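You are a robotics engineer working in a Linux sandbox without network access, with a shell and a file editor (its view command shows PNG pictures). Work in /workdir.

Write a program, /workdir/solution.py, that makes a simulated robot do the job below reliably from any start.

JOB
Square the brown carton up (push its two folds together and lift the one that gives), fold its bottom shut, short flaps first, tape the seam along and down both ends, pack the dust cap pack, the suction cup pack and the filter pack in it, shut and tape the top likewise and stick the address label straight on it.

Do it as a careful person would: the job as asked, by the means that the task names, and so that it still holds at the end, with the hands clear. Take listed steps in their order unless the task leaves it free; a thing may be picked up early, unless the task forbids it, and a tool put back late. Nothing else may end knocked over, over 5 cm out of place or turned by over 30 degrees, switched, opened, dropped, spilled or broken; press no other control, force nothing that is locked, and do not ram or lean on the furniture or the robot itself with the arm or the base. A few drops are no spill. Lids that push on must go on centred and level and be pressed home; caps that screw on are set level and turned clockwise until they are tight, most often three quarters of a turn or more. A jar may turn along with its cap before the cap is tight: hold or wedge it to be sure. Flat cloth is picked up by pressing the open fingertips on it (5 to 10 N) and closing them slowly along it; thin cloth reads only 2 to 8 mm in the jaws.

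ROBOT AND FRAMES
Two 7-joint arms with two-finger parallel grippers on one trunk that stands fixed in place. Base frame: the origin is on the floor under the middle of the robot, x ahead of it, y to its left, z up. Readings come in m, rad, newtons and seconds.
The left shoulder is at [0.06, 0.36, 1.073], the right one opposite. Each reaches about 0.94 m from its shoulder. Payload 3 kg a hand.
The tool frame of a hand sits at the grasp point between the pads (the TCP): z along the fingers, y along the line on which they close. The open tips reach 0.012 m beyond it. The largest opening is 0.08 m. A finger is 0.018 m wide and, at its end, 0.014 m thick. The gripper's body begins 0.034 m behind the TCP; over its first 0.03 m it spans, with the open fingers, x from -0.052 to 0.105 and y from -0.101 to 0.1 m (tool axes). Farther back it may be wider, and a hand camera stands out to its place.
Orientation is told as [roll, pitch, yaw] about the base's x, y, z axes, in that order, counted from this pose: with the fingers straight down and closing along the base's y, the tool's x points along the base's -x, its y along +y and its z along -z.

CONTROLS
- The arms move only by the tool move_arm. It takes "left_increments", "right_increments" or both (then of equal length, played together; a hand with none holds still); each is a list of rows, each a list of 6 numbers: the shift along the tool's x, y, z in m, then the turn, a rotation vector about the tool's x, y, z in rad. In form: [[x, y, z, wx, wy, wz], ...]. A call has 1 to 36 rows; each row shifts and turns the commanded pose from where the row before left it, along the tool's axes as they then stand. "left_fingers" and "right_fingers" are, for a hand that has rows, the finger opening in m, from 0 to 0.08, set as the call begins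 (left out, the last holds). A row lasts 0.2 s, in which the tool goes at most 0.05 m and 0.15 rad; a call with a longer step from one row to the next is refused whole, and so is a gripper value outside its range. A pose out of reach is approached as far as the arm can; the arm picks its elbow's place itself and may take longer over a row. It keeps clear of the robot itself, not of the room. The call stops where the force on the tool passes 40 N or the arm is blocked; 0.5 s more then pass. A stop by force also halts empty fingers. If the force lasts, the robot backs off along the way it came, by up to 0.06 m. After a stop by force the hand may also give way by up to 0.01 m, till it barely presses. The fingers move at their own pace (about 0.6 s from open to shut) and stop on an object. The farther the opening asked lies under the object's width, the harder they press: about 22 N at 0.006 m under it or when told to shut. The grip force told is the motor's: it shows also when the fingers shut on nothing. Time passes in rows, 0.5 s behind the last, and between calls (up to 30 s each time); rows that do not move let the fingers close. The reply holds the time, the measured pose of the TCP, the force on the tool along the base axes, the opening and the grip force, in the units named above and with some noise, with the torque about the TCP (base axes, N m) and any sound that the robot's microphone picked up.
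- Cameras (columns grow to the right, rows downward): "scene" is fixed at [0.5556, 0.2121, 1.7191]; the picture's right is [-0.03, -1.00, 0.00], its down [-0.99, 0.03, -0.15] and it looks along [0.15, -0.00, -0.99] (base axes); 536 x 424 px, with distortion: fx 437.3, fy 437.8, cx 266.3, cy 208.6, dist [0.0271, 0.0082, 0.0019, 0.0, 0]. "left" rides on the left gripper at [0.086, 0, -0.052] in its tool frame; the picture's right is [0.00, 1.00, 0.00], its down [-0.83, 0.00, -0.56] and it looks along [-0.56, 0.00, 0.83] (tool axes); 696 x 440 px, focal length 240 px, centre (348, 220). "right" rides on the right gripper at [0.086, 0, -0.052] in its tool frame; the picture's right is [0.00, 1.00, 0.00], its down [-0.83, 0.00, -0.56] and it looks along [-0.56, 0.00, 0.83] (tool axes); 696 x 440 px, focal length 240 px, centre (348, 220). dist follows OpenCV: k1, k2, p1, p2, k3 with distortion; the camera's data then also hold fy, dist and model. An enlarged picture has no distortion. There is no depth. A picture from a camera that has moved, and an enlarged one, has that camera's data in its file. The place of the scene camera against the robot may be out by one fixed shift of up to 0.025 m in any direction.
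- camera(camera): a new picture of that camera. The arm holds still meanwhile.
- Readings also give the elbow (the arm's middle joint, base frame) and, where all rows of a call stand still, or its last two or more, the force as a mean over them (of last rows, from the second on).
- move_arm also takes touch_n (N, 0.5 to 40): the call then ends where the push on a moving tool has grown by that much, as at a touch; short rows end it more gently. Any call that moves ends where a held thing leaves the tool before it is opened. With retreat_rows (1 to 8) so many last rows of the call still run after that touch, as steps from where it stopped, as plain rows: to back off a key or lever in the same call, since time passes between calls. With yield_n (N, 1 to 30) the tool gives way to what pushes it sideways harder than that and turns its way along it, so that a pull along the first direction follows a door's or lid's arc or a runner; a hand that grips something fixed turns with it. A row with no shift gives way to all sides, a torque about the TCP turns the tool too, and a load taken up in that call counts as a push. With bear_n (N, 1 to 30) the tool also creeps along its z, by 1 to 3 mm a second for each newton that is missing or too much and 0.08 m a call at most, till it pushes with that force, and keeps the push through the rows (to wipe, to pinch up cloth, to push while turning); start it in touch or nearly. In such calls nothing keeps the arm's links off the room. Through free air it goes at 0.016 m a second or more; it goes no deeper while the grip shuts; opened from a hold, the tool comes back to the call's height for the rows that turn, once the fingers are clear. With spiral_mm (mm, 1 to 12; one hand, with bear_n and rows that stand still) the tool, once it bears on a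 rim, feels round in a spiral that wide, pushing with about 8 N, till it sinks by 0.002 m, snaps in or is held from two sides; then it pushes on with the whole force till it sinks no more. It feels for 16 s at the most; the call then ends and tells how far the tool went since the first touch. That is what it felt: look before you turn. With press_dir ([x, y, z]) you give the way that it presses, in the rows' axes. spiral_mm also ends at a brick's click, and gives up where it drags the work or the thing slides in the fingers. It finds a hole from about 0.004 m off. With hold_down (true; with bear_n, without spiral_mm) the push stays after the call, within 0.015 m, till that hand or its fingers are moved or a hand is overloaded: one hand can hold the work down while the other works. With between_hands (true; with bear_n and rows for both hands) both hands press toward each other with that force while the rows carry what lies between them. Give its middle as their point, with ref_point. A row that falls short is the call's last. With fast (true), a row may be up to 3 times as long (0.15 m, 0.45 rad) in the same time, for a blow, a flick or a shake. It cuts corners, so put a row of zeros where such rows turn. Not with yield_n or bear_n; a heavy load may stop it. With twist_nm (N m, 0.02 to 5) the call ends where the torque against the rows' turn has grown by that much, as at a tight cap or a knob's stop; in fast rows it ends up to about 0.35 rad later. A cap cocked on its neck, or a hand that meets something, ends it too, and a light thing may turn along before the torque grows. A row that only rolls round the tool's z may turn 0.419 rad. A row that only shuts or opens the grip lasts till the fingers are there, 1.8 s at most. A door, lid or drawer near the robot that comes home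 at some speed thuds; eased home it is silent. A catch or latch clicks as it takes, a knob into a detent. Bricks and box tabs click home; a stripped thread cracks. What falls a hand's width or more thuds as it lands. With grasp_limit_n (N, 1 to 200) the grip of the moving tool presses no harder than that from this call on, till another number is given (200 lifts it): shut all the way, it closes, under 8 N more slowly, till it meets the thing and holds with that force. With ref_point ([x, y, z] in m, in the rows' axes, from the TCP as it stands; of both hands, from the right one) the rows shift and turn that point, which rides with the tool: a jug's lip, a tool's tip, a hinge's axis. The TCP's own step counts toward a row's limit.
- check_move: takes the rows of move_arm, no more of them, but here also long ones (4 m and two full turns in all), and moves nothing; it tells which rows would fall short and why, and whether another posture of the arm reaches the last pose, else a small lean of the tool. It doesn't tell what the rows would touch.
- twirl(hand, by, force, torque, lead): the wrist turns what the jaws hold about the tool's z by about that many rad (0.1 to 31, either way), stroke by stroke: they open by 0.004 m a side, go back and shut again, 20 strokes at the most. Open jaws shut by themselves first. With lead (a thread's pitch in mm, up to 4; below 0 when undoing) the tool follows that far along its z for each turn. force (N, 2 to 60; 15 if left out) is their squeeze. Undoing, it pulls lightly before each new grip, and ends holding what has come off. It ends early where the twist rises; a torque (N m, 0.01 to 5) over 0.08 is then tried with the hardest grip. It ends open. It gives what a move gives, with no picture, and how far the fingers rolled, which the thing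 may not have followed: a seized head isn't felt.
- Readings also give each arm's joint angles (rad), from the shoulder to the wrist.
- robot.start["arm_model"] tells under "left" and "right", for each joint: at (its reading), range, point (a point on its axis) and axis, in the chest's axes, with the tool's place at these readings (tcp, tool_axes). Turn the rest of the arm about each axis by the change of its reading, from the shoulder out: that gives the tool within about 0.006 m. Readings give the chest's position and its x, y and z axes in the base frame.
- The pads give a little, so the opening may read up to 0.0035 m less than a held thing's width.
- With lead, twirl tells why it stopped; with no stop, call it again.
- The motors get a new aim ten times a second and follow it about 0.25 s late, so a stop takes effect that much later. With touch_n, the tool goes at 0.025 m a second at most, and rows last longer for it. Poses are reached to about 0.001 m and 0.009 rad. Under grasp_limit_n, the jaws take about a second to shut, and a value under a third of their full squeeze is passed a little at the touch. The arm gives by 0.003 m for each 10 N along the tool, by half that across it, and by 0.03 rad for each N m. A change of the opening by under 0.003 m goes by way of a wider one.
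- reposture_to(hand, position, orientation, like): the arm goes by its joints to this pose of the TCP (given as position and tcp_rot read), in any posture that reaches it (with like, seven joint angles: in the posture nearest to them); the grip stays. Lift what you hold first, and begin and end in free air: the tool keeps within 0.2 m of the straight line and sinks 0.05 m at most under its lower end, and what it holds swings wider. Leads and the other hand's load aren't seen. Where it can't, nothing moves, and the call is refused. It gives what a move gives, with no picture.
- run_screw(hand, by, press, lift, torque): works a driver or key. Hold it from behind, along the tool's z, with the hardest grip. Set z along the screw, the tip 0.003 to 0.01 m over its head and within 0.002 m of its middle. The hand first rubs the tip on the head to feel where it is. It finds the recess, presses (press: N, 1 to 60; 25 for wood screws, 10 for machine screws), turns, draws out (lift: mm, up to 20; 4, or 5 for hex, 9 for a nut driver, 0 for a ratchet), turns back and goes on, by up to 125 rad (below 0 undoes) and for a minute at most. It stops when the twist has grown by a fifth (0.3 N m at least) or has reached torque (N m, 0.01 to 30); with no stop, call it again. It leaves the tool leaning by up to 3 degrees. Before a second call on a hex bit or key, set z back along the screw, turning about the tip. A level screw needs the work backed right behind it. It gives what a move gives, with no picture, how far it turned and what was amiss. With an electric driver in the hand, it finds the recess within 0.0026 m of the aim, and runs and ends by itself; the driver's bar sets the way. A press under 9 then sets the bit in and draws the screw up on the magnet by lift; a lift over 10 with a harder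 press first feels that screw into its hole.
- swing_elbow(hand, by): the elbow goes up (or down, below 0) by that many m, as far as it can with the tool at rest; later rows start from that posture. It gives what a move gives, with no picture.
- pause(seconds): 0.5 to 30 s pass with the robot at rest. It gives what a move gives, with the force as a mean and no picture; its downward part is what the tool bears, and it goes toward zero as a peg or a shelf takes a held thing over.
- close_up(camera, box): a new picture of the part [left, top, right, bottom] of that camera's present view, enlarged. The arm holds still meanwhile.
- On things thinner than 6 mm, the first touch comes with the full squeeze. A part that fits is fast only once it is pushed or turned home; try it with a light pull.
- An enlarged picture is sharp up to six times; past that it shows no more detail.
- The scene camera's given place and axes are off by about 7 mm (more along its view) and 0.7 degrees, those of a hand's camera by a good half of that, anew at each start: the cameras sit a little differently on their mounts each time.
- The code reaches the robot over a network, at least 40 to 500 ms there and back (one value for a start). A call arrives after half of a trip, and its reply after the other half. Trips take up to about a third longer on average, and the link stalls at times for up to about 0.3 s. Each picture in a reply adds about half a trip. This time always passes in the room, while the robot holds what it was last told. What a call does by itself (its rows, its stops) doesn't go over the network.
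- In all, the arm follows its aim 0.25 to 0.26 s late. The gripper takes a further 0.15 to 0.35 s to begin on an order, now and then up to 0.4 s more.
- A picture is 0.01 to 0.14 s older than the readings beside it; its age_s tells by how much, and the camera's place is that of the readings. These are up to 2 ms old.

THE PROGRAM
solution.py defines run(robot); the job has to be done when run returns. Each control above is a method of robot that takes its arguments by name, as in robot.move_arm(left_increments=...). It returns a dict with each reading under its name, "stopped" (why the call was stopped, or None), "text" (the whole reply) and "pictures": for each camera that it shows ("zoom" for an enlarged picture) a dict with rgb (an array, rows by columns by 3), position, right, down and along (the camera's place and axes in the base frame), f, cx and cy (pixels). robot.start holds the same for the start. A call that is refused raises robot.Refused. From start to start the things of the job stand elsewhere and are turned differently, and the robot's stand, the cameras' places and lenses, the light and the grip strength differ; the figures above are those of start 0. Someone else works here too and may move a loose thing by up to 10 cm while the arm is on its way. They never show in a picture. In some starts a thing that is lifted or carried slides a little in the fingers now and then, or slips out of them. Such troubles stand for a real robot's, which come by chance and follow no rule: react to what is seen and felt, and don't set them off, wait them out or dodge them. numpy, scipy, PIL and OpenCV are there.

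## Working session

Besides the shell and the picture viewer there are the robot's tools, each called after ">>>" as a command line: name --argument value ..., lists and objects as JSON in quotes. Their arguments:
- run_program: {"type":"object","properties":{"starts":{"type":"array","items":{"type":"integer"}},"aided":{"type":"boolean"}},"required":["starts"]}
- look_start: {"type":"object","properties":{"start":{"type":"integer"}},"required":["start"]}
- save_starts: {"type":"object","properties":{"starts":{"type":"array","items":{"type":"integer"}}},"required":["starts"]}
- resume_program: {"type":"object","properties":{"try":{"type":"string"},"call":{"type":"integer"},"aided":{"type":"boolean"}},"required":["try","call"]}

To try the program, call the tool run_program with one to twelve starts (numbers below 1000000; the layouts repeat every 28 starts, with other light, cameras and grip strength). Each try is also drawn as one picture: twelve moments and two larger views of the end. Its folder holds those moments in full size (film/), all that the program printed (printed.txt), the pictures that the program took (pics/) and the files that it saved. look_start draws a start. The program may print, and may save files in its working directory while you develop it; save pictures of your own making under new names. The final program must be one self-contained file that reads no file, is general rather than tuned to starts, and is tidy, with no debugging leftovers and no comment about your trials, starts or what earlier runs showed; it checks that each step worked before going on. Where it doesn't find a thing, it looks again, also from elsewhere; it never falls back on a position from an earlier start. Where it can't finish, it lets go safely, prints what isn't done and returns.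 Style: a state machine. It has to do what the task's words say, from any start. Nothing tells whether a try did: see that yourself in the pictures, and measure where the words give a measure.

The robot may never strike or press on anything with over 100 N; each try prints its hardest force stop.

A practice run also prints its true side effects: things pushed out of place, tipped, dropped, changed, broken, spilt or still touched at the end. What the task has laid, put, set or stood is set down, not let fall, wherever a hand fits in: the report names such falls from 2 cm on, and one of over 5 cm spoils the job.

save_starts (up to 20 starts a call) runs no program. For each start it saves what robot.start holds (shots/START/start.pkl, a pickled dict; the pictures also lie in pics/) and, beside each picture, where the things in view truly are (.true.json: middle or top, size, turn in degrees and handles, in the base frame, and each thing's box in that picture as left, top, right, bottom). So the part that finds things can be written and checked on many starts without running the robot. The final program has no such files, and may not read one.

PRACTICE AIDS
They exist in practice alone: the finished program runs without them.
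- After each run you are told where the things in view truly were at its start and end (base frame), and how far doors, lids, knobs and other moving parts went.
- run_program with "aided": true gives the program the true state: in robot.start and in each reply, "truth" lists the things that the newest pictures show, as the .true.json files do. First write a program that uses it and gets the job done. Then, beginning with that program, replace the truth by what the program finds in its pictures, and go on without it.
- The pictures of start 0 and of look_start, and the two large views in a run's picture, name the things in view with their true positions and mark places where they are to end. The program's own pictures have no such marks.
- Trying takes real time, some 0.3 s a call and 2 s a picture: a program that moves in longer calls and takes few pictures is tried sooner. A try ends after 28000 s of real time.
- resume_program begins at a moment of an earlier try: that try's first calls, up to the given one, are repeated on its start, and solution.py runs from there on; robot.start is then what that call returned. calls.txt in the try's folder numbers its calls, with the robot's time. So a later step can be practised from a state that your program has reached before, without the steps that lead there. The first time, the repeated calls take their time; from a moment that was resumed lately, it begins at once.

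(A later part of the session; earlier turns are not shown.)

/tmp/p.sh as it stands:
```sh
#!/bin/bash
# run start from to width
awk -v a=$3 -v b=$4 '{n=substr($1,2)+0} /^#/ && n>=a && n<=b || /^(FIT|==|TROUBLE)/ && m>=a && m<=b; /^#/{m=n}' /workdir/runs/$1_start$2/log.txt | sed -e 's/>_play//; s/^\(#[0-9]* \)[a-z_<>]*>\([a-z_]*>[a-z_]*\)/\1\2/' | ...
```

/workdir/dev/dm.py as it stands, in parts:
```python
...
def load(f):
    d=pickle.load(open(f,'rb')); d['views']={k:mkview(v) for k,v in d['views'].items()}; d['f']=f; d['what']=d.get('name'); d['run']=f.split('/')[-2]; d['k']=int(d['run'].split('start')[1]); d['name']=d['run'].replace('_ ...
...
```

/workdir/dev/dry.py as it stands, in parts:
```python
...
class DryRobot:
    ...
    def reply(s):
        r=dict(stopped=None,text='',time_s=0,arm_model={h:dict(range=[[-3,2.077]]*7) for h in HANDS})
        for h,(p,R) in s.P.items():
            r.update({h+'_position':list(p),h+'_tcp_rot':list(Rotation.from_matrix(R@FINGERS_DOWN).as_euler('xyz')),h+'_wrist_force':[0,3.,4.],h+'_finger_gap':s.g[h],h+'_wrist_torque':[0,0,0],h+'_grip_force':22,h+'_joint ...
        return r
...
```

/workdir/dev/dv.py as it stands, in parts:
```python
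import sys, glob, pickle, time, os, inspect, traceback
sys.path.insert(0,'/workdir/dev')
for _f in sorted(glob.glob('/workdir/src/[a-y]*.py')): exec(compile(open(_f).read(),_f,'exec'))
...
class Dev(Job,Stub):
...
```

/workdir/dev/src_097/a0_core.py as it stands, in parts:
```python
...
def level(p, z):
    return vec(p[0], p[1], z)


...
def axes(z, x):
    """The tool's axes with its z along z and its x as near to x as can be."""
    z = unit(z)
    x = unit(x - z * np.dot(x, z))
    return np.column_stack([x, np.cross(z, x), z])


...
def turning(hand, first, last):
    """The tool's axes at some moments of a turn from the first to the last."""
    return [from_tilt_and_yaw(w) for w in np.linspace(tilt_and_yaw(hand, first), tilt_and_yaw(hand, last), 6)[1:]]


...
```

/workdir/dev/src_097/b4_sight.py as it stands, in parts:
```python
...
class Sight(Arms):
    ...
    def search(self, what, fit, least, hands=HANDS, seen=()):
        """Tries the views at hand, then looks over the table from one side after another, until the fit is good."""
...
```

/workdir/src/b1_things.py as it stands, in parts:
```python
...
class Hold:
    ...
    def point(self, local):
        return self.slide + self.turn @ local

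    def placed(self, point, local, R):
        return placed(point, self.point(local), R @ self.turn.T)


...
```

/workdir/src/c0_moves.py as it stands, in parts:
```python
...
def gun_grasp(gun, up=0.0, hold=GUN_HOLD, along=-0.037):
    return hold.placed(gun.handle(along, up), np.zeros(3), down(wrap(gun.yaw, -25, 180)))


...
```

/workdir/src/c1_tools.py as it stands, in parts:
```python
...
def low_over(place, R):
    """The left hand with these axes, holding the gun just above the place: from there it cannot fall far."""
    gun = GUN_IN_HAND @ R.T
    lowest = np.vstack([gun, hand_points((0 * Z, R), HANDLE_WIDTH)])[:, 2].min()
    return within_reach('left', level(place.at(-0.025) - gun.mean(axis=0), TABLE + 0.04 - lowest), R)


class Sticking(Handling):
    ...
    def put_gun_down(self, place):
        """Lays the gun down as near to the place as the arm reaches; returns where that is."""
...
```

View /workdir/view/a.png

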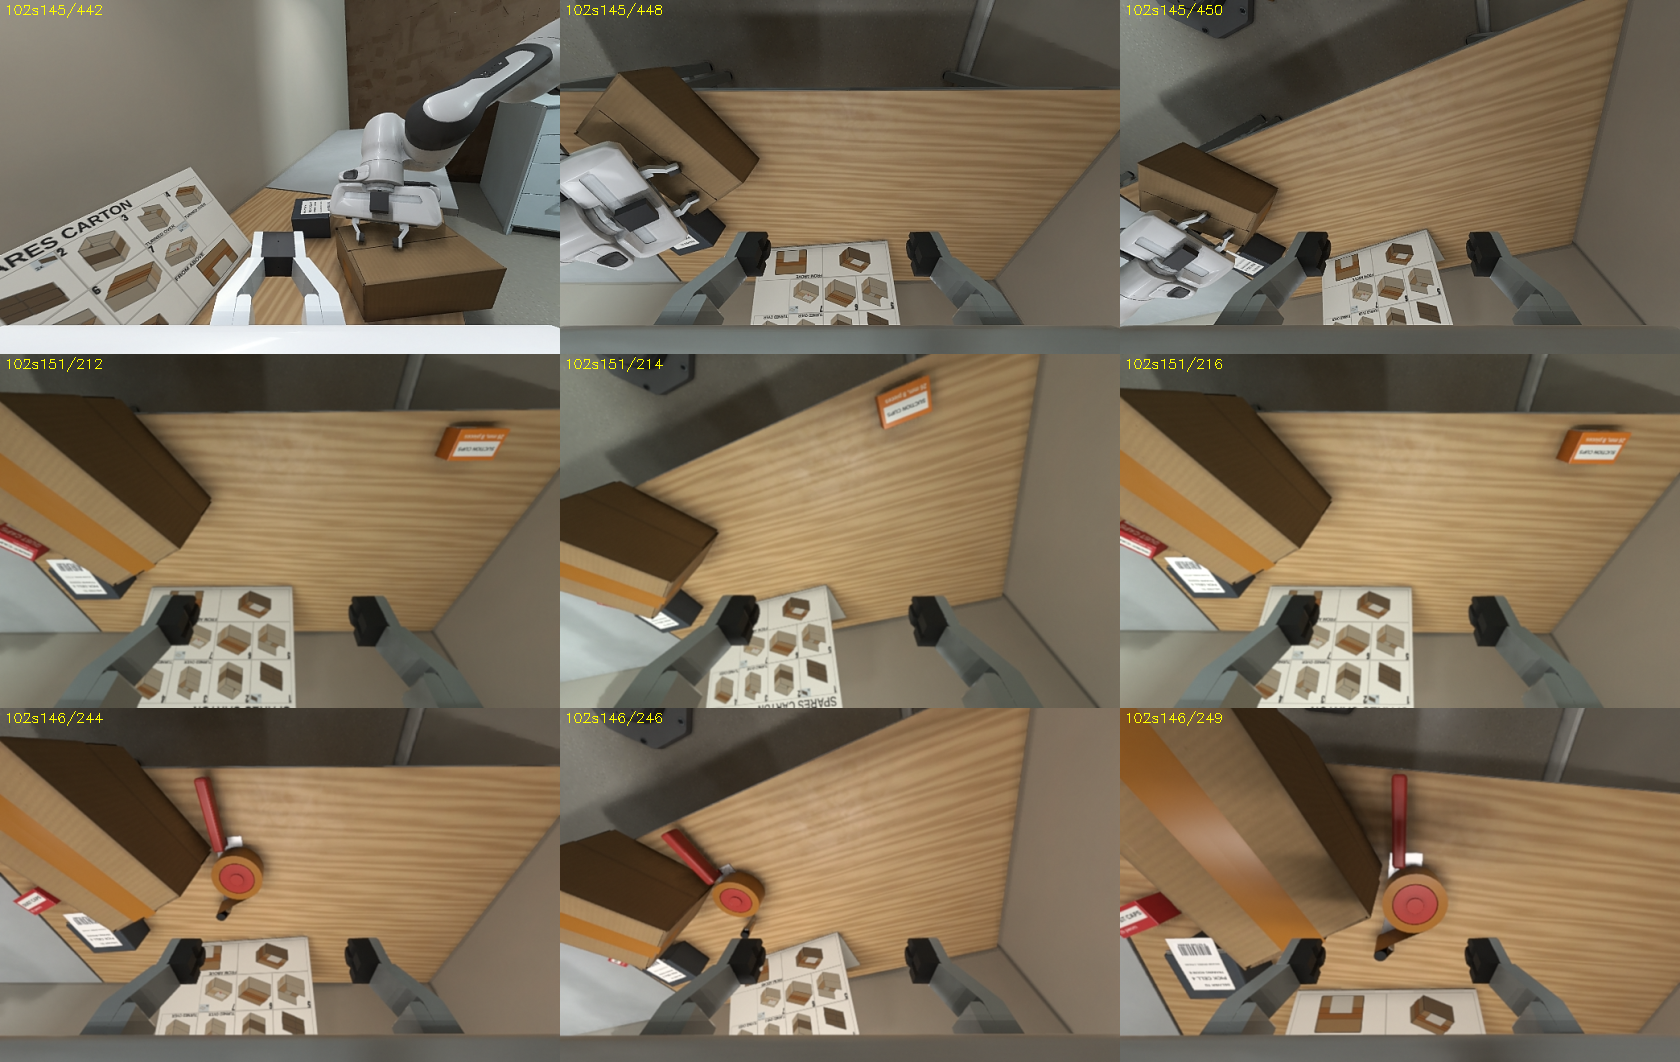

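```bash
cd /workdir; cat > /tmp/a.py <<'E'
import glob,re,os
tot=0;runs=0
for f in sorted(glob.glob('/workdir/runs/*/log.txt')):
    run=f.split('/')[-2]
    if run<'070' or run[:3] in('096','098','099','100'): continue
    L=[l for l in open(f) if l.startswith('#')]; n=sum('grip_gun>grip' in l or 'take_gun>grip' in l for l in L); tot+=n; runs+=n>0
    prev=None
    for i,l in enumerate(L):
        m=re.search(r'L\((.*?)\) F\(.*?\) g(\S+) T',l)
        if m:
            if float(m[2])<8 and prev and float(prev[2])>15: print(run,l.split()[0],l.split()[1][-30:],prev[1],'->',m[1],re.findall(r'row \d+',l),[x for k in L[i:i+2] for x in re.findall('heard: ([a-z, ]*)',k)])
        prev=m
print(tot,runs)
E
python3 /tmp/a.py; cat dev/gun4.py
```

```text
083_start8 #336 fetch_gun>raise_gun 437 226 -65 -> 362 213 111 ['row 8'] []
087_start43 #218 return_gun>put_gun_down 387 171 136 -> 384 166 126 [] ['thud']
087_start43 #433 recover>let_go>put_gun_down 389 162 200 -> 391 167 7 ['row 5'] ['thud ']
088_start0 #182 return_gun>put_gun_down 96 296 117 -> 97 295 117 [] []
088_start10 #144 return_gun>put_gun_down 407 213 135 -> 406 214 135 [] []
088_start10 #170 return_gun>put_gun_down 391 248 170 -> 390 246 170 [] []
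088_start10 #193 fetch_gun>raise_gun 193 263 290 -> 193 263 290 [] []
088_start13 #166 return_gun>put_gun_down 338 268 193 -> 338 268 194 [] []
088_start16 #156 return_gun>put_gun_down 388 222 206 -> 388 222 206 [] []
088_start16 #182 return_gun>put_gun_down 369 266 224 -> 369 267 225 [] []
088_start2 #154 return_gun>put_gun_down 408 187 148 -> 407 187 148 [] []
088_start2 #180 return_gun>put_gun_down 405 196 159 -> 405 197 159 [] []
088_start2 #203 fetch_gun>raise_gun 180 178 300 -> 179 178 300 [] []
088_start20 #165 return_gun>put_gun_down 376 224 184 -> 376 223 184 [] []
088_start20 #231 return_gun>put_gun_down 254 327 171 -> 254 328 171 [] []
088_start3 #165 return_gun>put_gun_down 131 321 122 -> 131 321 122 [] []
088_start48 #164 return_gun>put_gun_down 285 311 184 -> 284 312 185 [] []
089_start16 #278 fetch_gun>raise_gun 380 62 129 -> 380 61 129 [] []
089_start16 #337 return_gun>put_gun_down 385 329 176 -> 384 329 177 [] []
089_start48 #207 return_gun>put_gun_down 220 245 133 -> 374 339 173 ['row 17'] ['thud, thud']
090_start0 #46 raise_gun 385 180 137 -> 385 180 137 [] []
090_start0 #80 return_gun>put_gun_down 389 293 -58 -> 389 293 -58 [] []
090_start13 #46 raise_gun 404 183 -47 -> 404 183 -47 [] []
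090_start13 #70 return_gun>put_gun_down 388 329 -38 -> 388 329 -38 [] []
090_start16 #46 raise_gun 495 293 62 -> 495 293 62 [] []
090_start16 #80 return_gun>put_gun_down 452 368 -33 -> 452 368 -33 [] []
090_start2 #46 raise_gun 505 283 68 -> 505 283 68 [] []
090_start2 #80 return_gun>put_gun_down 518 360 22 -> 518 360 22 [] []
090_start43 #72 return_gun>put_gun_down 411 342 -36 -> 411 342 -36 [] []
090_start48 #46 raise_gun 382 173 -63 -> 382 173 -63 [] []
090_start48 #104 raise_gun 394 213 118 -> 394 213 118 [] []
090_start48 #138 return_gun>put_gun_down 358 310 -68 -> 358 310 -68 [] []
090_start5 #32 raise_gun 426 259 -64 -> 504 370 79 ['row 28'] []
091_start0 #47 raise_gun 360 264 183 -> 360 264 183 [] []
091_start0 #82 return_gun>put_gun_down 318 333 110 -> 318 333 110 [] []
091_start16 #47 raise_gun 347 214 198 -> 347 213 198 [] ['thud']
091_start3 #47 raise_gun 342 215 178 -> 342 215 178 [] []
091_start48 #47 raise_gun 349 235 186 -> 349 235 186 [] []
091_start48 #96 return_gun>put_gun_down 345 336 117 -> 345 336 117 [] []
092_start16 #52 return_gun>put_gun_down 393 359 140 -> 393 359 140 [] []
092_start3 #51 return_gun>put_gun_down 368 368 114 -> 368 368 114 [] []
092_start8 #55 raise_gun 439 247 -64 -> 437 251 64 ['row 7'] []
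092_start8 #85 raise_gun 426 247 264 -> 426 247 264 [] []
093_start0 #52 return_gun>put_gun_down 298 243 131 -> 299 243 131 [] []
093_start16 #52 return_gun>put_gun_down 297 248 132 -> 297 248 132 [] []
093_start3 #52 return_gun>put_gun_down 338 299 130 -> 338 299 130 [] ['thud']
093_start8 #62 return_gun>put_gun_down 324 312 131 -> 324 312 131 [] []
093_start8 #96 return_gun>put_gun_down 330 311 132 -> 330 311 132 [] []
097_start100 #203 fetch_gun>raise_gun 505 349 33 -> 278 227 102 ['row 26'] []
097_start112 #235 return_gun>put_gun_down 269 215 126 -> 366 284 -12 ['row 8'] ['thud']
097_start112 #499 return_gun>put_gun_down 417 128 10 -> 418 128 6 ['row 3'] []
097_start118 #480 return_gun>put_gun_down 271 225 135 -> 437 360 71 ['row 23'] []
097_start120 #465 tape>lay_tape>leave 146 2 8 -> 271 224 136 ['row 15'] []
097_start124 #151 fetch_gun>raise_gun 373 157 -65 -> 362 185 46 ['row 7'] []
097_start124 #476 return_gun>put_gun_down 269 218 129 -> 437 360 75 ['row 24'] []
101_start134 #451 return_gun>put_gun_down 270 219 129 -> 472 205 76 ['row 36'] []
101_start138 #184 return_gun>put_gun_down 270 220 131 -> 413 367 -11 ['row 17'] ['thud']
102_start143 #429 return_gun>put_gun_down 272 220 132 -> 426 393 71 ['row 12'] ['thud']
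102_start145 #439 fetch_gun>raise_gun 489 436 100 -> 271 220 110 [] ['thud, thud']
102_start146 #235 tape>lay_tape>leave 146 0 5 -> 273 221 130 ['row 15'] ['thud ']
102_start151 #204 return_gun>put_gun_down 270 221 130 -> 403 362 -13 ['row 16'] ['thud, thud']
304 105
from gun3 import *
class G4(G3):
    def test(s,cycles):
        s.first=None; s.play(until='tape'); s.until=None; out=sys.stdout; sys.stdout=open('log.txt','a',1); res=[]
        rng=np.random.default_rng(int(s.spot[0]*1e6))
        try:
            for c in cycles:
                d=(c,round(rng.uniform(0.0,.9) if c[0]=='p' else rng.uniform(.5,1),2)); n0=s.n
                try:
                    if c[0]=='r' and s.gun_in_hand: s.return_gun()
                    s.drop=d
                    if not s.gun_in_hand: s.fetch_gun()
                    s.go('left',s.gp(.27,.08,0,.22),slack=.03); s.return_gun()
                except Trouble as e:
                    if s.drop: res.append('EARLY #%d %s'%(s.n,str(e)[:50]))
                    s.drop=None; s.first=None; n0=s.n; s.truth['red tape gun']['tilt']=-1
                    ok=s.recover(['left']); res.append('%s%s #%d-%d %s>%s%s'%(d[0][0],d[1],n0,s.n,s.first,'' if ok and not s.gun_fell else 'BAD',s.st()))
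                    if s.truth['red tape gun']['tilt'] not in range(0,10) or not ok: break
        except Exception as e: traceback.print_exc(file=sys.stdout); res.append('END '+str(e)[:50])
        sys.stdout=out; print(*res,sep='; ')
```

```bash
cd /workdir; sed -n '203,205p' runs/102_start151/calls.txt | cut -c1-300; sed -n '439,440p' runs/102_start145/calls.txt | cut -c1-200; ls runs/102_start151/film; ls runs | tail -14 | head -2; ls -d runs/*resum* runs/*from* 2>/dev/null | tail -3; cat > solution.py <<'E'
def run(robot):
    print(robot.start['time_s'], robot.start['text'][-300:])
    for i in range(2):
        r=robot.camera(camera='scene'); print(r.get('time_s'),[t for t in r['truth'] if 'gun' in t['name']])
E
```

```text
203 526.7 s move_arm
204 530.6 s move_arm
205 532.4 s pause
439 1087.3 s move_arm
440 1089.2 s swing_elbow
00_0s.png
01_46s.png
02_87s.png
03_134s.png
04_219s.png
05_308s.png
06_430s.png
07_610s.png
08_846s.png
09_990s.png
10_1159s.png
11_1291s.png
101_start138
101_start139
```

```bash
cd /workdir; cat > solution.py <<'E'
import sys; sys.path.insert(0,'/workdir/dev')
from dv import *
def run(robot):
    s=Dev(robot); d=pickle.load(open('/workdir/runs/102_start151/v212.pkl','rb')); s.carton,s.gun,s.table=d['carton'],d['gun'],d['table']; s.gun_in_hand=True
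    try: s.put_gun_down(s.gun)
    except Trouble as e: print(e)
    print(s.reply['text'])
E
cat > /tmp/a.py <<'E'
import sys; sys.path.insert(0,'/workdir/dev')
from dm import *
d=pickle.load(open('/workdir/runs/102_start151/v212.pkl','rb')); C,G=d['carton'],d['gun']; print(G.middle,G.yaw)
p,R=GUN_HOLD.placed(C.at(.27,.22,.13),ROLLER,axes(-C.across,Z))
way=[low_over(G,t) for t in turning('left',R,gun_grasp(G)[1])]
for p,R in [(p,R),(level(way[0][0],p[2]),way[0][1])]+way: print(p,'roller',p+R@GUN_HOLD.point(ROLLER),'end',p+R@GUN_HOLD.point(vec(.115,0,0)),'y',R[:,1])
E
cd /tmp; python3 a.py
```

```text
[0.734 0.623 0.769] -10.197864890098572
[0.714 0.52  1.172] roller [0.743 0.534 0.993] end [0.714 0.52  1.287] y [-0.842 -0.539  0.   ]
[0.716 0.619 1.172] roller [0.775 0.723 1.035] end [0.697 0.559 1.268] y [-0.81  -0.407 -0.421]
[0.716 0.619 0.985] roller [0.775 0.723 0.848] end [0.697 0.559 1.081] y [-0.81  -0.407 -0.421]
[0.707 0.6   0.935] roller [0.805 0.741 0.877] end [0.661 0.506 0.984] y [-0.762  0.037 -0.647]
[0.694 0.592 0.857] roller [0.838 0.701 0.868] end [0.615 0.509 0.859] y [-0.606  0.565 -0.561]
[0.679 0.599 0.851] roller [0.856 0.626 0.883] end [0.572 0.562 0.833] y [-0.278  0.924 -0.264]
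[0.67  0.615 0.813] roller [0.84  0.552 0.809] end [0.557 0.636 0.813] y [0.177 0.984 0.   ]
```

>>> resume_program --try "102_start151" --call 203 --aided true

```text
start 151: the program ran to its end; ended at 531 s after 1 calls; force stops 0; side effects: none; picture: runs/103_start151/film.png
truly, at the start (base frame, m): dust cap pack middle [0.787, -0.147, 0.76], turned -137.0 degrees; brown carton inside top [0.736, 0.419, 0.818], turned -122.0 degrees; suction cup pack middle [0.691, 0.051, 0.758], turned -174.0 degrees; filter pack middle [0.602, -0.146, 0.756], turned 42.0 degrees; address label middle [0.855, -0.005, 0.815], turned -90.0 degrees; brown carton back bottom flap middle [0.62, 0.315, 0.751], turned to 0.0 degrees (shut 90.0, open 0.0); brown carton right bottom flap middle [0.605, 0.283, 0.744], turned to -0.0 degrees (shut 90.0, open 0.0); brown carton back wall middle [0.693, 0.27, 0.751], turned to 178.0 degrees (shut 90.0, open 0.0); brown carton right wall middle [0.675, 0.24, 0.744], turned to 2.0 degrees (shut 90.0, open 0.0); label feeder middle [0.881, -0.005, 0.777], turned -90.0 degrees; brown carton front bottom flap middle [0.699, 0.443, 0.742], turned to 0.0 degrees (shut 90.0, open 0.0); brown carton left bottom flap middle [0.721, 0.47, 0.748], turned to 0.0 degrees (shut 90.0, open 0.0); brown carton back top flap middle [0.767, 0.224, 0.751], turned to 0.0 degrees (shut 90.0, open 0.0); brown carton right top flap middle [0.745, 0.196, 0.744], turned to -0.0 degrees (shut 90.0, open 0.0); brown carton left wall middle [0.791, 0.427, 0.748], turned to 2.0 degrees (shut 90.0, open 0.0)
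truly, at the end (base frame, m): brown carton middle [0.598, 0.265, 0.864], turned -147.0 degrees; dust cap pack middle [0.787, -0.147, 0.76], turned -137.0 degrees; brown carton inside top [0.64, 0.201, 0.906], turned -147.0 degrees; suction cup pack middle [0.58, 0.809, 0.758], turned -90.0 degrees; filter pack middle [0.602, -0.146, 0.756], turned 42.0 degrees; address label middle [0.855, -0.005, 0.815], turned -90.0 degrees; brown carton back bottom flap middle [0.655, 0.165, 0.912], turned to 90.3 degrees (shut 90.0, open 0.0); brown carton right bottom flap middle [0.576, 0.158, 0.908], turned to 90.0 degrees (shut 90.0, open 0.0); brown carton back wall middle [0.676, 0.132, 0.864], turned to 92.5 degrees (shut 90.0, open 0.0); brown carton front bottom flap middle [0.619, 0.233, 0.912], turned to 90.2 degrees (shut 90.0, open 0.0); brown carton left bottom flap middle [0.698, 0.24, 0.908], turned to 90.0 degrees (shut 90.0, open 0.0); brown carton right wall middle [0.543, 0.138, 0.864], turned to 87.5 degrees (shut 90.0, open 0.0); red tape gun middle [0.637, 0.467, 0.769], turned 133.0 degrees; brown carton left wall middle [0.731, 0.259, 0.864], turned to 87.5 degrees (shut 90.0, open 0.0); brown carton back top flap middle [0.675, 0.133, 0.778], turned to 0.8 degrees (shut 90.0, open 0.0); brown carton right top flap middle [0.543, 0.139, 0.782], turned to 0.1 degrees (shut 90.0, open 0.0)
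truly, parts that move: brown carton back bottom flap turns from 90 (shut) to 0 (open) degrees: 0 at the start, 0 to 90.3 on the way, 90.3 at the end; brown carton right bottom flap turns from 90 (shut) to 0 (open) degrees: -0 at the start, -0 to 127.5 on the way, 90 at the end; brown carton back wall turns from 90 (shut) to 0 (open) degrees: 178 at the start, 49.1 to 178 on the way, 92.5 at the end; brown carton right wall turns from 90 (shut) to 0 (open) degrees: 2 at the start, 2 to 130.9 on the way, 87.5 at the end; brown carton front bottom flap turns from 90 (shut) to 0 (open) degrees: 0 at the start, 0 to 90.3 on the way, 90.2 at the end; brown carton left bottom flap turns from 90 (shut) to 0 (open) degrees: 0 at the start, 0 to 112.7 on the way, 90 at the end; brown carton back top flap turns from 90 (shut) to 0 (open) degrees: 0 at the start, -1.4 to 5.4 on the way, 0.8 at the end; brown carton right top flap turns from 90 (shut) to 0 (open) degrees: -0 at the start, -0 to 0.2 on the way, 0.1 at the end
#1 put_gun_down L(402 363 -14) F(-0.5 -1.1 4.5) g0.0 T0.00 STOP stopped in row 16 (left hand): the held thing left the tool; the comma heard: thud {bbf=90 fbf=90 lbf=90 lw=88 rbf=90}
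stopped in row 16 (left hand): the held thing left the tool; the commanded pose is now the measured one
time_s: 530.6
left_position: [0.7164, 0.6168, 0.9816]
left_tcp_rot: [-1.161, 1.061, 0.915]
left_wrist_force: [0.2, -1.2, 0.2]
left_wrist_torque: [0.01, 0.01, -0.01]
left_finger_gap: 0.0
left_grip_force: 17.7
left_joint angles: [-0.799, 0.759, 0.19, 1.492, 1.248, 1.454, 0.442]
left_elbow: [0.264, 0.5456, 1.2462]
right_position: [0.6548, 0.0752, 1.0599]
right_tcp_rot: [0.007, -0.819, 1.709]
right_wrist_force: [0.2, 0.3, -0.5]
right_wrist_torque: [0.03, -0.02, 0.01]
right_finger_gap: 0.0505
right_grip_force: 0.0
right_joint angles: [0.094, 0.532, 0.501, 1.583, 0.682, 0.885, -1.604]
right_elbow: [0.276, -0.3001, 1.3082]
left joints allow a turn about the tool's z of: [4.189, -1.571]
chest position: [-0.0001, -0.0004, 1.073]
chest axes: [[1.0, -0.0001, 0.0], [0.0001, 1.0, 0.0004], [0.0, -0.0004, 1.0]]
heard: thud
stopped in row 16 (left hand): the held thing left the tool; the commanded pose is now the measured one
```

```bash
cd /workdir; /tmp/p.sh 102 142 326 338 250; sed -n '333,336p' runs/102_start142/joints.txt; /tmp/p.sh 102 143 272 280 230; sed -n '275,279p' runs/102_start143/joints.txt; grep STOP runs/102_start148/log.txt | cut -c1-220;  /tmp/p.sh 102 143 440 464 170 | grep -v "camera\|come"
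```

```text
#326 travel>come R(-418 -591 309) F(0.2 0.1 0.1) g80.1
#327 travel>come L(-236 -270 128) F(0.6 0.1 0.4) g80.0
#328 hover>find_pack camera
FIT #328 pack_in dust cap pack 1 [ 0.582 -0.163] -0.5 [0.44 0.47] cpu 0.2 err [ 0.2 -1.1 -0.5]
#329 pack>lift L(-236 -273 33) F(-0.1 0.3 1.1) g69.9
#330 pack>lift touch=8 L(-235 -274 -13) F(-0.1 -0.7 -0.4) g69.9
#331 lift>grip L(-235 -274 -13) F(0.1 0.2 0.1) g50.9
#332 pack>lift L(-235 -275 57) F(-0.3 0.9 -0.8) g50.9
#333 pack>lower_into L(41 6 231) F(-1.4 -1.1 -1.0) g50.9
#334 pack>lower_into L(54 5 180) F(-0.6 -0.2 -0.3) g50.9
#335 pack>lower_into L(42 5 43) F(-0.0 -0.4 -1.0) g50.9
#336 pack>lower_into touch=3 L(45 4 17) F(0.2 -0.0 -0.7) g50.9 STOP stopped in row 18 (left hand): the arm was blocked (forearm on somethi the left forearm leant on something, up to 43 N
TROUBLE #336 pack stopped in row 18 (left hand): the arm was blocked (forearm on something outside); the commanded pose is now the measured one
#337 let_go>set_down L(-235 -272 9) F(-0.0 0.7 -0.1) g50.9 the left forearm leant on something, up to 13 N
#338 let_go>set_down touch=3 L(-236 -274 -14) F(0.8 -0.2 -0.2) g50.9
#333 pack>lower_into l 0.39 0.17 -0.04 2.07 -0.85 0.84 -0.04 1.37 r -0.74 -0.04 0.42 2.04 0.02 1.13 -0.68 1.39
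#334 pack>lower_into l 0.38 0.27 -0.06 2.06 -0.92 0.74 0.04 1.35 r -0.74 -0.04 0.42 2.04 0.02 1.13 -0.68 1.39
#335 pack>lower_into l 0.42 0.53 -0.12 2.04 -1.12 0.6 0.33 1.3 r -0.74 -0.04 0.42 2.04 0.02 1.13 -0.68 1.39
#336 pack>lower_into l 0.43 0.6 -0.13 2.0 -1.14 0.58 0.38 1.29 r -0.74 -0.04 0.42 2.04 0.02 1.13 -0.68 1.39
#272 bring>carry bear_=7 L(-76 63 40) F(-3.9 5.7 0.3) g40.4 R(25 -95 39) F(3.1 -5.8 -0.1) g39.3
#273 bring>carry bear_=7 L(-76 62 38) F(-4.1 5.8 3.1) g40.2 R(25 -95 38) F(2.6 -6.1 2.8) g39.3
#274 bring>carry L(-81 70 37) F(0.3 0.1 -0.5) g40.0 R(28 -101 37) F(-0.6 0.8 0.3) g39.6
#275 bring>carry L(-97 95 128) F(0.6 -1.1 0.4) g40.0 R(45 -126 127) F(0.4 -0.1 0.1) g39.6
#276 travel>come L(0 121 283) F(-0.7 0.3 -0.6) g80.1 R(-15 -120 283) F(-1.3 0.1 0.2) g79.4
#277 track>look_at camera
#278 track>look_at camera
FIT #278 carton_in  2 [0.624 0.191] 31.6 [0.3] cpu 0.5 guess [-1.  1. -0.] open 0.174 skew -2.3 err [ 0.4  1.  -0.2]
#279 make_room>open_left_flap L(-19 53 152) F(0.1 -1.4 -0.7) g30.4 R(-29 -86 132) F(1.6 -3.5 -2.6) g30.1 STOP stopped in row 15 (left hand): the arm was blocked (hand on the other 
TROUBLE #279 make_room stopped in row 15 (left hand): the arm was blocked (hand on the other arm); the commanded pose is now the measured one
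#280 recover>let_go L(-19 63 196) F(0.6 -0.6 -0.8) g42.8
#275 make_room>bring>carry l -0.56 -0.0 0.63 2.6 1.78 0.57 -2.63 1.39 r 0.8 0.88 -0.55 1.35 1.33 1.38 -2.35 1.22
#276 look_at>travel>come l -0.97 -0.26 1.05 2.2 0.26 1.08 -1.07 1.39 r 1.03 0.9 -0.84 0.9 0.62 1.54 -1.73 1.22
#277 find_carton>track>look_at l -0.97 -0.26 1.05 2.2 0.26 1.08 -1.07 1.39 r 1.03 0.9 -0.84 0.9 0.62 1.54 -1.73 1.22
#278 find_carton>track>look_at l -0.97 -0.26 1.05 2.2 0.26 1.08 -1.07 1.39 r 1.03 0.9 -0.84 0.9 0.62 1.54 -1.73 1.22
#279 make_room>open_left_flap l 1.3 0.19 -1.07 2.37 0.84 0.58 -1.45 1.38 r 0.08 1.04 0.96 1.24 -0.82 1.27 0.48 1.19
#87 square_carton>push_open>lift L(682 358 885) F(-0.6 2.8 0.7) g79.7 R(682 48 762) F(-0.9 -1.4 3.9) g40.2 STOP stopped in row 3 (right hand): the force on the tool passed its limit  {lw=28}
FIT #440 gun_in  2 [0.63 0.65] 55.0 [0.45] cpu 22.3 guess [-90.  77.  55.] roll 180 tilt 176 err [-2.1  0.4 -0. ]
#442 take_posture>reposture reposture_to
FIT #443 gun_in  1 [0.632 0.649] 55.3 [0.5] cpu 0.8 guess [ 2. -1.  0.] roll 180 tilt 176 err [ 0.1 -0.8  0.3]
#445 grip_gun_from_above>grip_gun L(179 366 25) F(0.4 0.2 -0.2) g60.1
#446 grip_gun_from_above>grip_gun touch=8 L(179 367 -19) F(-0.3 -0.7 -0.5) g60.1
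#447 grip_gun>grip L(179 367 -19) F(0.0 -0.9 0.3) g21.9
#448 slide_gun_to>slide_gun L(167 248 -18) F(1.1 -1.1 -2.3) g21.9
#449 leave_gun>grip L(167 248 -17) F(-0.1 -0.1 -0.5) g60.1
#450 slide_gun>leave_gun L(167 248 53) F(0.4 -0.3 0.7) g60.1
#452 take_posture>reposture reposture_to
FIT #453 gun_in  1 [0.676 0.557] 66.0 [0.46] cpu 0.8 guess [0. 7. 1.] roll 180 tilt 176 err [1.5 4.2 1. ]
#455 grip_gun_from_above>grip_gun L(113 215 25) F(-0.1 -0.7 -0.4) g59.8 G0 T0.03
#456 grip_gun_from_above>grip_gun touch=8 L(113 217 -18) F(-0.3 -0.8 0.9) g59.8 G0 T0.03
#457 grip_gun>grip L(113 217 -18) F(0.3 -0.6 -0.1) g22.3
#458 slide_gun_to>turn_gun_over L(349 375 273) F(-0.7 0.8 -4.5) g22.0 G12 T0.09
#459 slide_gun_to>turn_gun_over L(352 376 274) F(-0.0 -0.3 -4.2) g22.0 G12 T0.17
#460 slide_gun_to>turn_gun_over touch=3 L(353 376 244) F(-0.2 0.5 -2.7) g22.0 G12 T0.04
#461 slide_gun_to>turn_gun_over L(125 223 57) F(-0.0 -0.6 1.2) g21.9 G14 T-0.43
#462 slide_gun_to>turn_gun_over L(113 219 3) F(-0.6 1.1 0.0) g17.2 G0 T0.03 STOP stopped in row 5 (left hand): the held thing left the tool; the comman
TROUBLE #462 right_fallen_gun stopped in row 5 (left hand): the held thing left the tool; the commanded pose is now the measured one
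#463 recover>let_go L(113 219 49) F(1.0 -0.1 -0.9) g29.1
#464 let_go>ease R(-426 -595 310) F(-0.0 0.5 1.2) g61.8
```

```bash
cd /workdir; for r in runs/10[12]_*; do echo -n "${r:14} "; grep "pack>lower_into" $r/joints.txt | sed -n 4p | cut -d' ' -f4-11 | tr '\n' '|';  grep "open_left_flap" $r/joints.txt | sed -n 1p | cut -d' ' -f4-20 ; done | sort -k2n; grep -h "leant\|blocked" runs/09[4-9]*/log.txt runs/10*/log.txt | cut -c1-60,100-260
```

```text
143 0.11 0.61 0.22 2.0 -1.33 0.72 0.43 1.29|1.3 0.19 -1.07 2.37 0.84 0.58 -1.45 1.38 r 0.08 1.04 0.96 1.24 -0.82 1.27 0.48 1.19
147 0.28 0.61 0.04 1.97 -1.21 0.65 0.4 1.28|1.13 0.27 -0.88 2.34 0.97 0.55 -1.54 1.36 r 0.06 1.11 1.01 1.22 -0.92 1.28 0.49 1.17
148 0.32 0.73 0.04 1.77 -1.09 0.71 0.29 1.25|-0.67 0.47 0.92 2.24 -0.25 0.38 -0.64 1.33 r 1.18 1.2 -1.09 1.12 1.01 1.34 -0.34 1.15
145 0.39 0.74 -0.03 1.76 -1.04 0.69 0.26 1.25|-0.66 0.48 0.91 2.24 -0.24 0.37 -0.67 1.33 r 1.18 1.18 -1.06 1.13 0.99 1.32 -0.32 1.16
142 0.43 0.6 -0.13 2.0 -1.14 0.58 0.38 1.29|1.18 0.27 -0.94 2.36 0.99 0.55 -1.56 1.36 r 0.08 1.09 0.98 1.23 -0.88 1.25 0.49 1.17
151 0.56 0.63 -0.28 2.0 -1.04 0.51 0.32 1.28|2.18 -0.41 -2.02 2.42 -0.24 0.32 -0.71 1.35 r 1.28 1.09 -0.98 1.25 0.9 1.24 -0.26 1.18
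140 0.95 0.73 -0.67 2.07 -0.64 0.34 0.08 1.27|1.13 0.26 -0.89 2.35 0.97 0.54 -1.55 1.36 r 0.07 1.11 1.01 1.23 -0.92 1.27 0.51 1.18
133 0.96 0.73 -0.68 2.07 -0.61 0.34 0.06 1.27|1.29 0.33 -1.05 2.35 1.06 0.6 -1.6 1.36 r 0.07 1.1 1.01 1.24 -0.91 1.27 0.5 1.17
134 0.96 0.72 -0.68 2.08 -0.64 0.34 0.09 1.27|1.25 0.32 -1.02 2.35 1.04 0.58 -1.59 1.36 r 0.06 1.13 1.04 1.23 -0.94 1.29 0.5 1.17
149 1.03 0.76 -0.74 2.09 -0.5 0.3 -0.02 1.26|2.26 -0.32 -2.08 2.44 -0.0 0.31 -0.89 1.36 r 0.6 0.82 0.11 1.3 -0.08 1.03 0.16 1.23
129 1.08 0.8 -0.78 2.09 -0.35 0.3 -0.1 1.25|2.19 -0.39 -2.02 2.43 -0.19 0.3 -0.72 1.35 r 1.26 1.07 -0.96 1.25 0.87 1.23 -0.27 1.18
146 1.08 0.79 -0.78 2.1 -0.38 0.3 -0.08 1.25|1.29 0.3 -1.04 2.38 1.04 0.57 -1.6 1.36 r 0.08 1.06 0.95 1.27 -0.85 1.23 0.51 1.19
130 1.09 0.82 -0.79 2.08 -0.3 0.26 -0.17 1.25|2.2 -0.39 -2.03 2.43 -0.22 0.31 -0.72 1.35 r 1.27 1.05 -0.95 1.28 0.85 1.23 -0.24 1.19
132 1.1 0.82 -0.8 2.09 -0.28 0.29 -0.15 1.25|2.19 -0.39 -2.03 2.43 -0.21 0.3 -0.72 1.35 r 1.25 1.06 -0.93 1.24 0.85 1.23 -0.26 1.18
135 1.1 0.8 -0.8 2.11 -0.33 0.28 -0.12 1.25|2.18 -0.39 -2.01 2.44 -0.22 0.3 -0.71 1.35 r 1.28 1.08 -0.98 1.25 0.88 1.25 -0.27 1.18
139 1.11 0.82 -0.82 2.1 -0.29 0.27 -0.17 1.25|2.16 -0.4 -2.0 2.43 -0.21 0.31 -0.72 1.35 r 1.26 1.07 -0.94 1.25 0.86 1.23 -0.26 1.18
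131 1.15 0.86 -0.83 2.11 -0.17 0.26 -0.24 1.24|2.15 -0.39 -1.99 2.45 -0.18 0.3 -0.76 1.36 r 1.3 1.07 -0.99 1.29 0.9 1.23 -0.26 1.19
141 1.18 0.88 -0.86 2.11 -0.08 0.27 -0.3 1.23|1.26 0.3 -1.02 2.37 1.03 0.58 -1.59 1.36 r 0.07 1.09 0.99 1.25 -0.89 1.25 0.5 1.18
136 1.21 0.91 -0.87 2.09 0.04 0.28 -0.38 1.23|1.17 0.29 -0.93 2.35 1.0 0.56 -1.57 1.36 r 0.04 1.12 1.04 1.24 -0.94 1.28 0.52 1.18
144 1.22 0.92 -0.89 2.1 0.09 0.27 -0.42 1.23|2.19 -0.39 -2.03 2.43 -0.2 0.3 -0.73 1.35 r 1.27 1.09 -0.98 1.24 0.89 1.25 -0.26 1.18
150 1.23 0.93 -0.89 2.09 0.07 0.28 -0.39 1.22|1.25 0.3 -1.0 2.35 1.01 0.57 -1.56 1.36 r 0.08 1.1 0.99 1.22 -0.9 1.25 0.48 1.17
128 1.3 1.01 -0.94 2.09 0.39 0.29 -0.66 1.2|2.2 -0.39 -2.04 2.43 -0.18 0.3 -0.76 1.35 r 1.26 1.07 -0.95 1.23 0.86 1.25 -0.25 1.18
137 138 1.08 0.81 -0.79 2.08 -0.32 0.3 -0.13 1.25|2.18 -0.4 -2.02 2.43 -0.22 0.32 -0.72 1.35 r 1.27 1.08 -0.97 1.25 0.89 1.25 -0.26 1.18
#370 pack>lower_into touch=3 L(43 3 16) F(0.3 0.3 -0.9) g50. to 16 N
#371 pack>lower_into>grip L(42 4 16) F(0.1 -0.5 0.5) g60.5 t 9 N
#372 pack>lower_into L(54 6 179) F(0.2 -0.2 0.3) g60.5 the l
#280 pack>lower_into touch=3 L(43 4 14) F(-0.1 0.3 -1.2) g50 up to 7 N
#281 pack>lower_into>grip L(43 4 14) F(0.2 -0.3 0.3) g60.9 tto 6 N
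#292 pack>lower_into touch=3 L(44 2 12) F(0.1 0.1 0.0) g50.6p to 7 N
#293 pack>lower_into>grip L(44 3 12) F(0.1 -0.2 0.0) g60.4 tto 6 N
#284 pack>lower_into touch=3 L(43 5 16) F(0.4 -2.3 -0.6) g50 up to 5 N
#332 pack>lower_into touch=3 L(44 2 14) F(0.0 -0.6 -0.7) g50 up to 10 N
#333 pack>lower_into>grip L(44 2 14) F(0.6 -0.1 0.0) g60.3 tto 5 N
#320 pack>lower_into touch=3 L(41 5 15) F(0.2 -0.9 -0.9) g50 up to 6 N
#301 pack>lower_into touch=3 L(42 6 17) F(0.4 -1.0 -0.2) g50 up to 7 N {bbf=90 fbf=90 ftf=-46 lbf=90 lw=88 rbf=90}
#302 pack>lower_into>grip L(42 6 17) F(0.0 -0.3 0.0) g60.4 tto 4 N
#303 pack>lower_into L(54 5 178) F(0.2 1.1 0.0) g60.4 the leN
#335 pack>lower_into touch=3 L(43 5 16) F(-0.6 0.6 -1.4) g50 up to 9 N
#308 pack>lower_into touch=3 L(43 4 16) F(0.3 -0.1 -0.5) g50 up to 7 N {bbf=90 fbf=90 ftf=-45 lbf=90 lw=90 rbf=90}
#309 pack>lower_into>grip L(43 4 16) F(0.0 -0.4 -0.0) g60.5  to 5 N
#332 pack>lower_into touch=3 L(44 4 15) F(1.6 -0.1 -0.3) g50 up to 8 N
#299 pack>lower_into touch=3 L(42 5 18) F(0.4 -0.6 -0.9) g50 up to 4 N
#284 pack>lower_into touch=3 L(43 4 16) F(0.8 -1.1 -0.6) g51p to 14 N
#285 pack>lower_into>grip L(43 4 16) F(0.0 -0.4 0.0) g61.0 t 8 N
#286 pack>lower_into L(53 5 180) F(0.2 -0.1 0.1) g61.0 the l
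#327 pack>lower_into touch=3 L(44 5 15) F(0.2 0.2 -1.5) g50.up to 6 N
#328 pack>lower_into>grip L(43 6 15) F(0.1 -0.0 -0.1) g60.4  to 5 N
#304 pack>lower_into touch=3 L(43 3 13) F(0.7 0.2 0.0) g50.9p to 7 N
#305 pack>lower_into>grip L(44 3 14) F(-0.1 0.2 -0.2) g60.5  to 5 N
#317 pack>lower_into touch=3 L(42 4 12) F(-0.0 -0.2 -0.3) g5, up to 7 N
#318 pack>lower_into>grip L(42 4 12) F(1.1 0.1 -0.3) g60.7 tto 6 N
#299 pack>lower_into touch=3 L(42 4 16) F(0.2 -1.0 -0.1) g50 up to 6 N
#300 pack>lower_into>grip L(42 4 16) F(0.2 -0.1 -0.4) g61.2  to 5 N
#301 pack>lower_into L(53 5 180) F(0.7 0.2 -0.4) g61.2 the l N
#311 pack>lower_into touch=3 L(43 4 15) F(0.7 0.0 -0.4) g51.up to 6 N
#312 pack>lower_into>grip L(43 4 15) F(0.4 -0.1 0.0) g60.9 tto 4 N
#301 pack>lower_into touch=3 L(44 5 18) F(0.5 -0.2 -0.7) g51 up to 7 N
#276 pack>lower_into touch=3 L(42 6 17) F(1.2 -0.7 -0.4) g50 up to 6 N
#309 pack>lower_into touch=3 L(43 5 14) F(-0.1 -1.0 -0.1) g5, up to 6 N
#310 pack>lower_into>grip L(43 5 14) F(0.9 -0.3 -0.1) g60.5  to 5 N
#294 pack>lower_into touch=3 L(44 4 14) F(-0.7 -0.2 -0.3) g5, up to 7 N {bbf=90 fbf=90 ftf=-48 lbf=90 ltf=6 lw=88 rbf=90}
#295 pack>lower_into>grip L(44 4 14) F(0.0 -0.4 0.3) g60.4 tto 5 N
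#294 pack>lower_into touch=3 L(44 5 17) F(0.2 -0.1 -0.7) g51 up to 7 N
#295 pack>lower_into>grip L(44 5 17) F(0.2 -0.2 0.2) g61.1 tto 5 N
#341 pack>lower_into touch=3 L(43 4 17) F(-0.5 -0.6 -0.6) g5, up to 7 N
#283 pack>lower_into touch=3 L(43 5 15) F(0.5 -0.4 -0.4) g50 up to 6 N
#284 pack>lower_into>grip L(44 6 15) F(0.1 -0.1 -0.1) g60.8  to 5 N
#336 pack>lower_into touch=3 L(45 4 17) F(0.2 -0.0 -0.7) g50the arm was blocked (forearm on somethi the left forearm leant on something, up to 43 N
TROUBLE #336 pack stopped in row 18 (left hand): the arm was; the commanded pose is now the measured one
pack: stopped in row 18 (left hand): the arm was blocked (foded pose is now the measured one
#337 recover>let_go>set_down L(-235 -272 9) F(-0.0 0.7 -0.1)ing, up to 13 N
#359 pack>lower_into touch=3 L(46 5 16) F(0.3 -1.2 -0.8) g50 up to 26 N {bbf=90 fbf=90 ftf=-47 lbf=90 lw=88 rbf=90}
#279 make_room>open_left_flap L(-19 53 152) F(0.1 -1.4 -0.7)g30.1 STOP stopped in row 15 (left hand): the arm was blocked (hand on the other 
TROUBLE #279 make_room stopped in row 15 (left hand): the arthe commanded pose is now the measured one
make_room: stopped in row 15 (left hand): the arm was blocked pose is now the measured one
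#276 pack>lower_into touch=3 L(43 5 16) F(-0.0 -0.4 -0.4) g5, up to 7 N {bbf=90 fbf=90 ftf=-46 lbf=90 lw=88 rbf=90}
#343 pack>lower_into touch=3 L(44 4 13) F(-0.7 -0.7 2.2) g50 up to 8 N
#344 pack>lower_into>grip L(43 4 13) F(-0.0 -0.5 1.6) g60.6  to 8 N
#345 pack>lower_into L(53 8 177) F(-0.4 0.3 -0.5) g60.6 the 8 N
#377 pack>lower_into touch=3 L(42 5 14) F(-0.1 -0.4 0.8) g50 up to 6 N {bbf=90 fbf=90 ftf=-46 lbf=90 lw=88 rbf=90}
#378 pack>lower_into>grip L(42 4 14) F(0.0 -0.5 0.0) g60.8 tto 5 N
#322 pack>lower_into touch=3 L(45 4 15) F(-0.5 -0.5 -0.1) g5, up to 15 N
#323 pack>lower_into>grip L(45 6 15) F(0.1 -0.1 -0.2) g60.6  to 5 N
#324 pack>lower_into L(52 4 180) F(-0.1 -0.7 -0.2) g60.6 the 5 N
#318 pack>lower_into touch=3 L(43 4 13) F(0.3 -1.2 -0.2) g50 up to 9 N
#298 pack>lower_into touch=3 L(43 6 16) F(1.4 0.0 -0.6) g51.up to 6 N {bbf=90 fbf=90 ftf=-47 lbf=90 lw=88 rbf=90}
#299 pack>lower_into>grip L(42 6 16) F(0.7 -0.1 0.1) g60.8 tto 5 N
#278 pack>lower_into touch=3 L(42 5 14) F(1.5 -1.0 -0.2) g50 up to 7 N {bbf=90 fbf=90 ftf=-48 lbf=90 lw=88 rbf=90}
#279 pack>lower_into>grip L(43 5 14) F(0.6 -0.4 -0.2) g60.8  to 4 N {bbf=90 fbf=90 ftf=-47 lbf=90 lw=88 rbf=90}
#353 pack>lower_into touch=3 L(44 4 13) F(0.2 0.3 -0.3) g51.up to 15 N
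```

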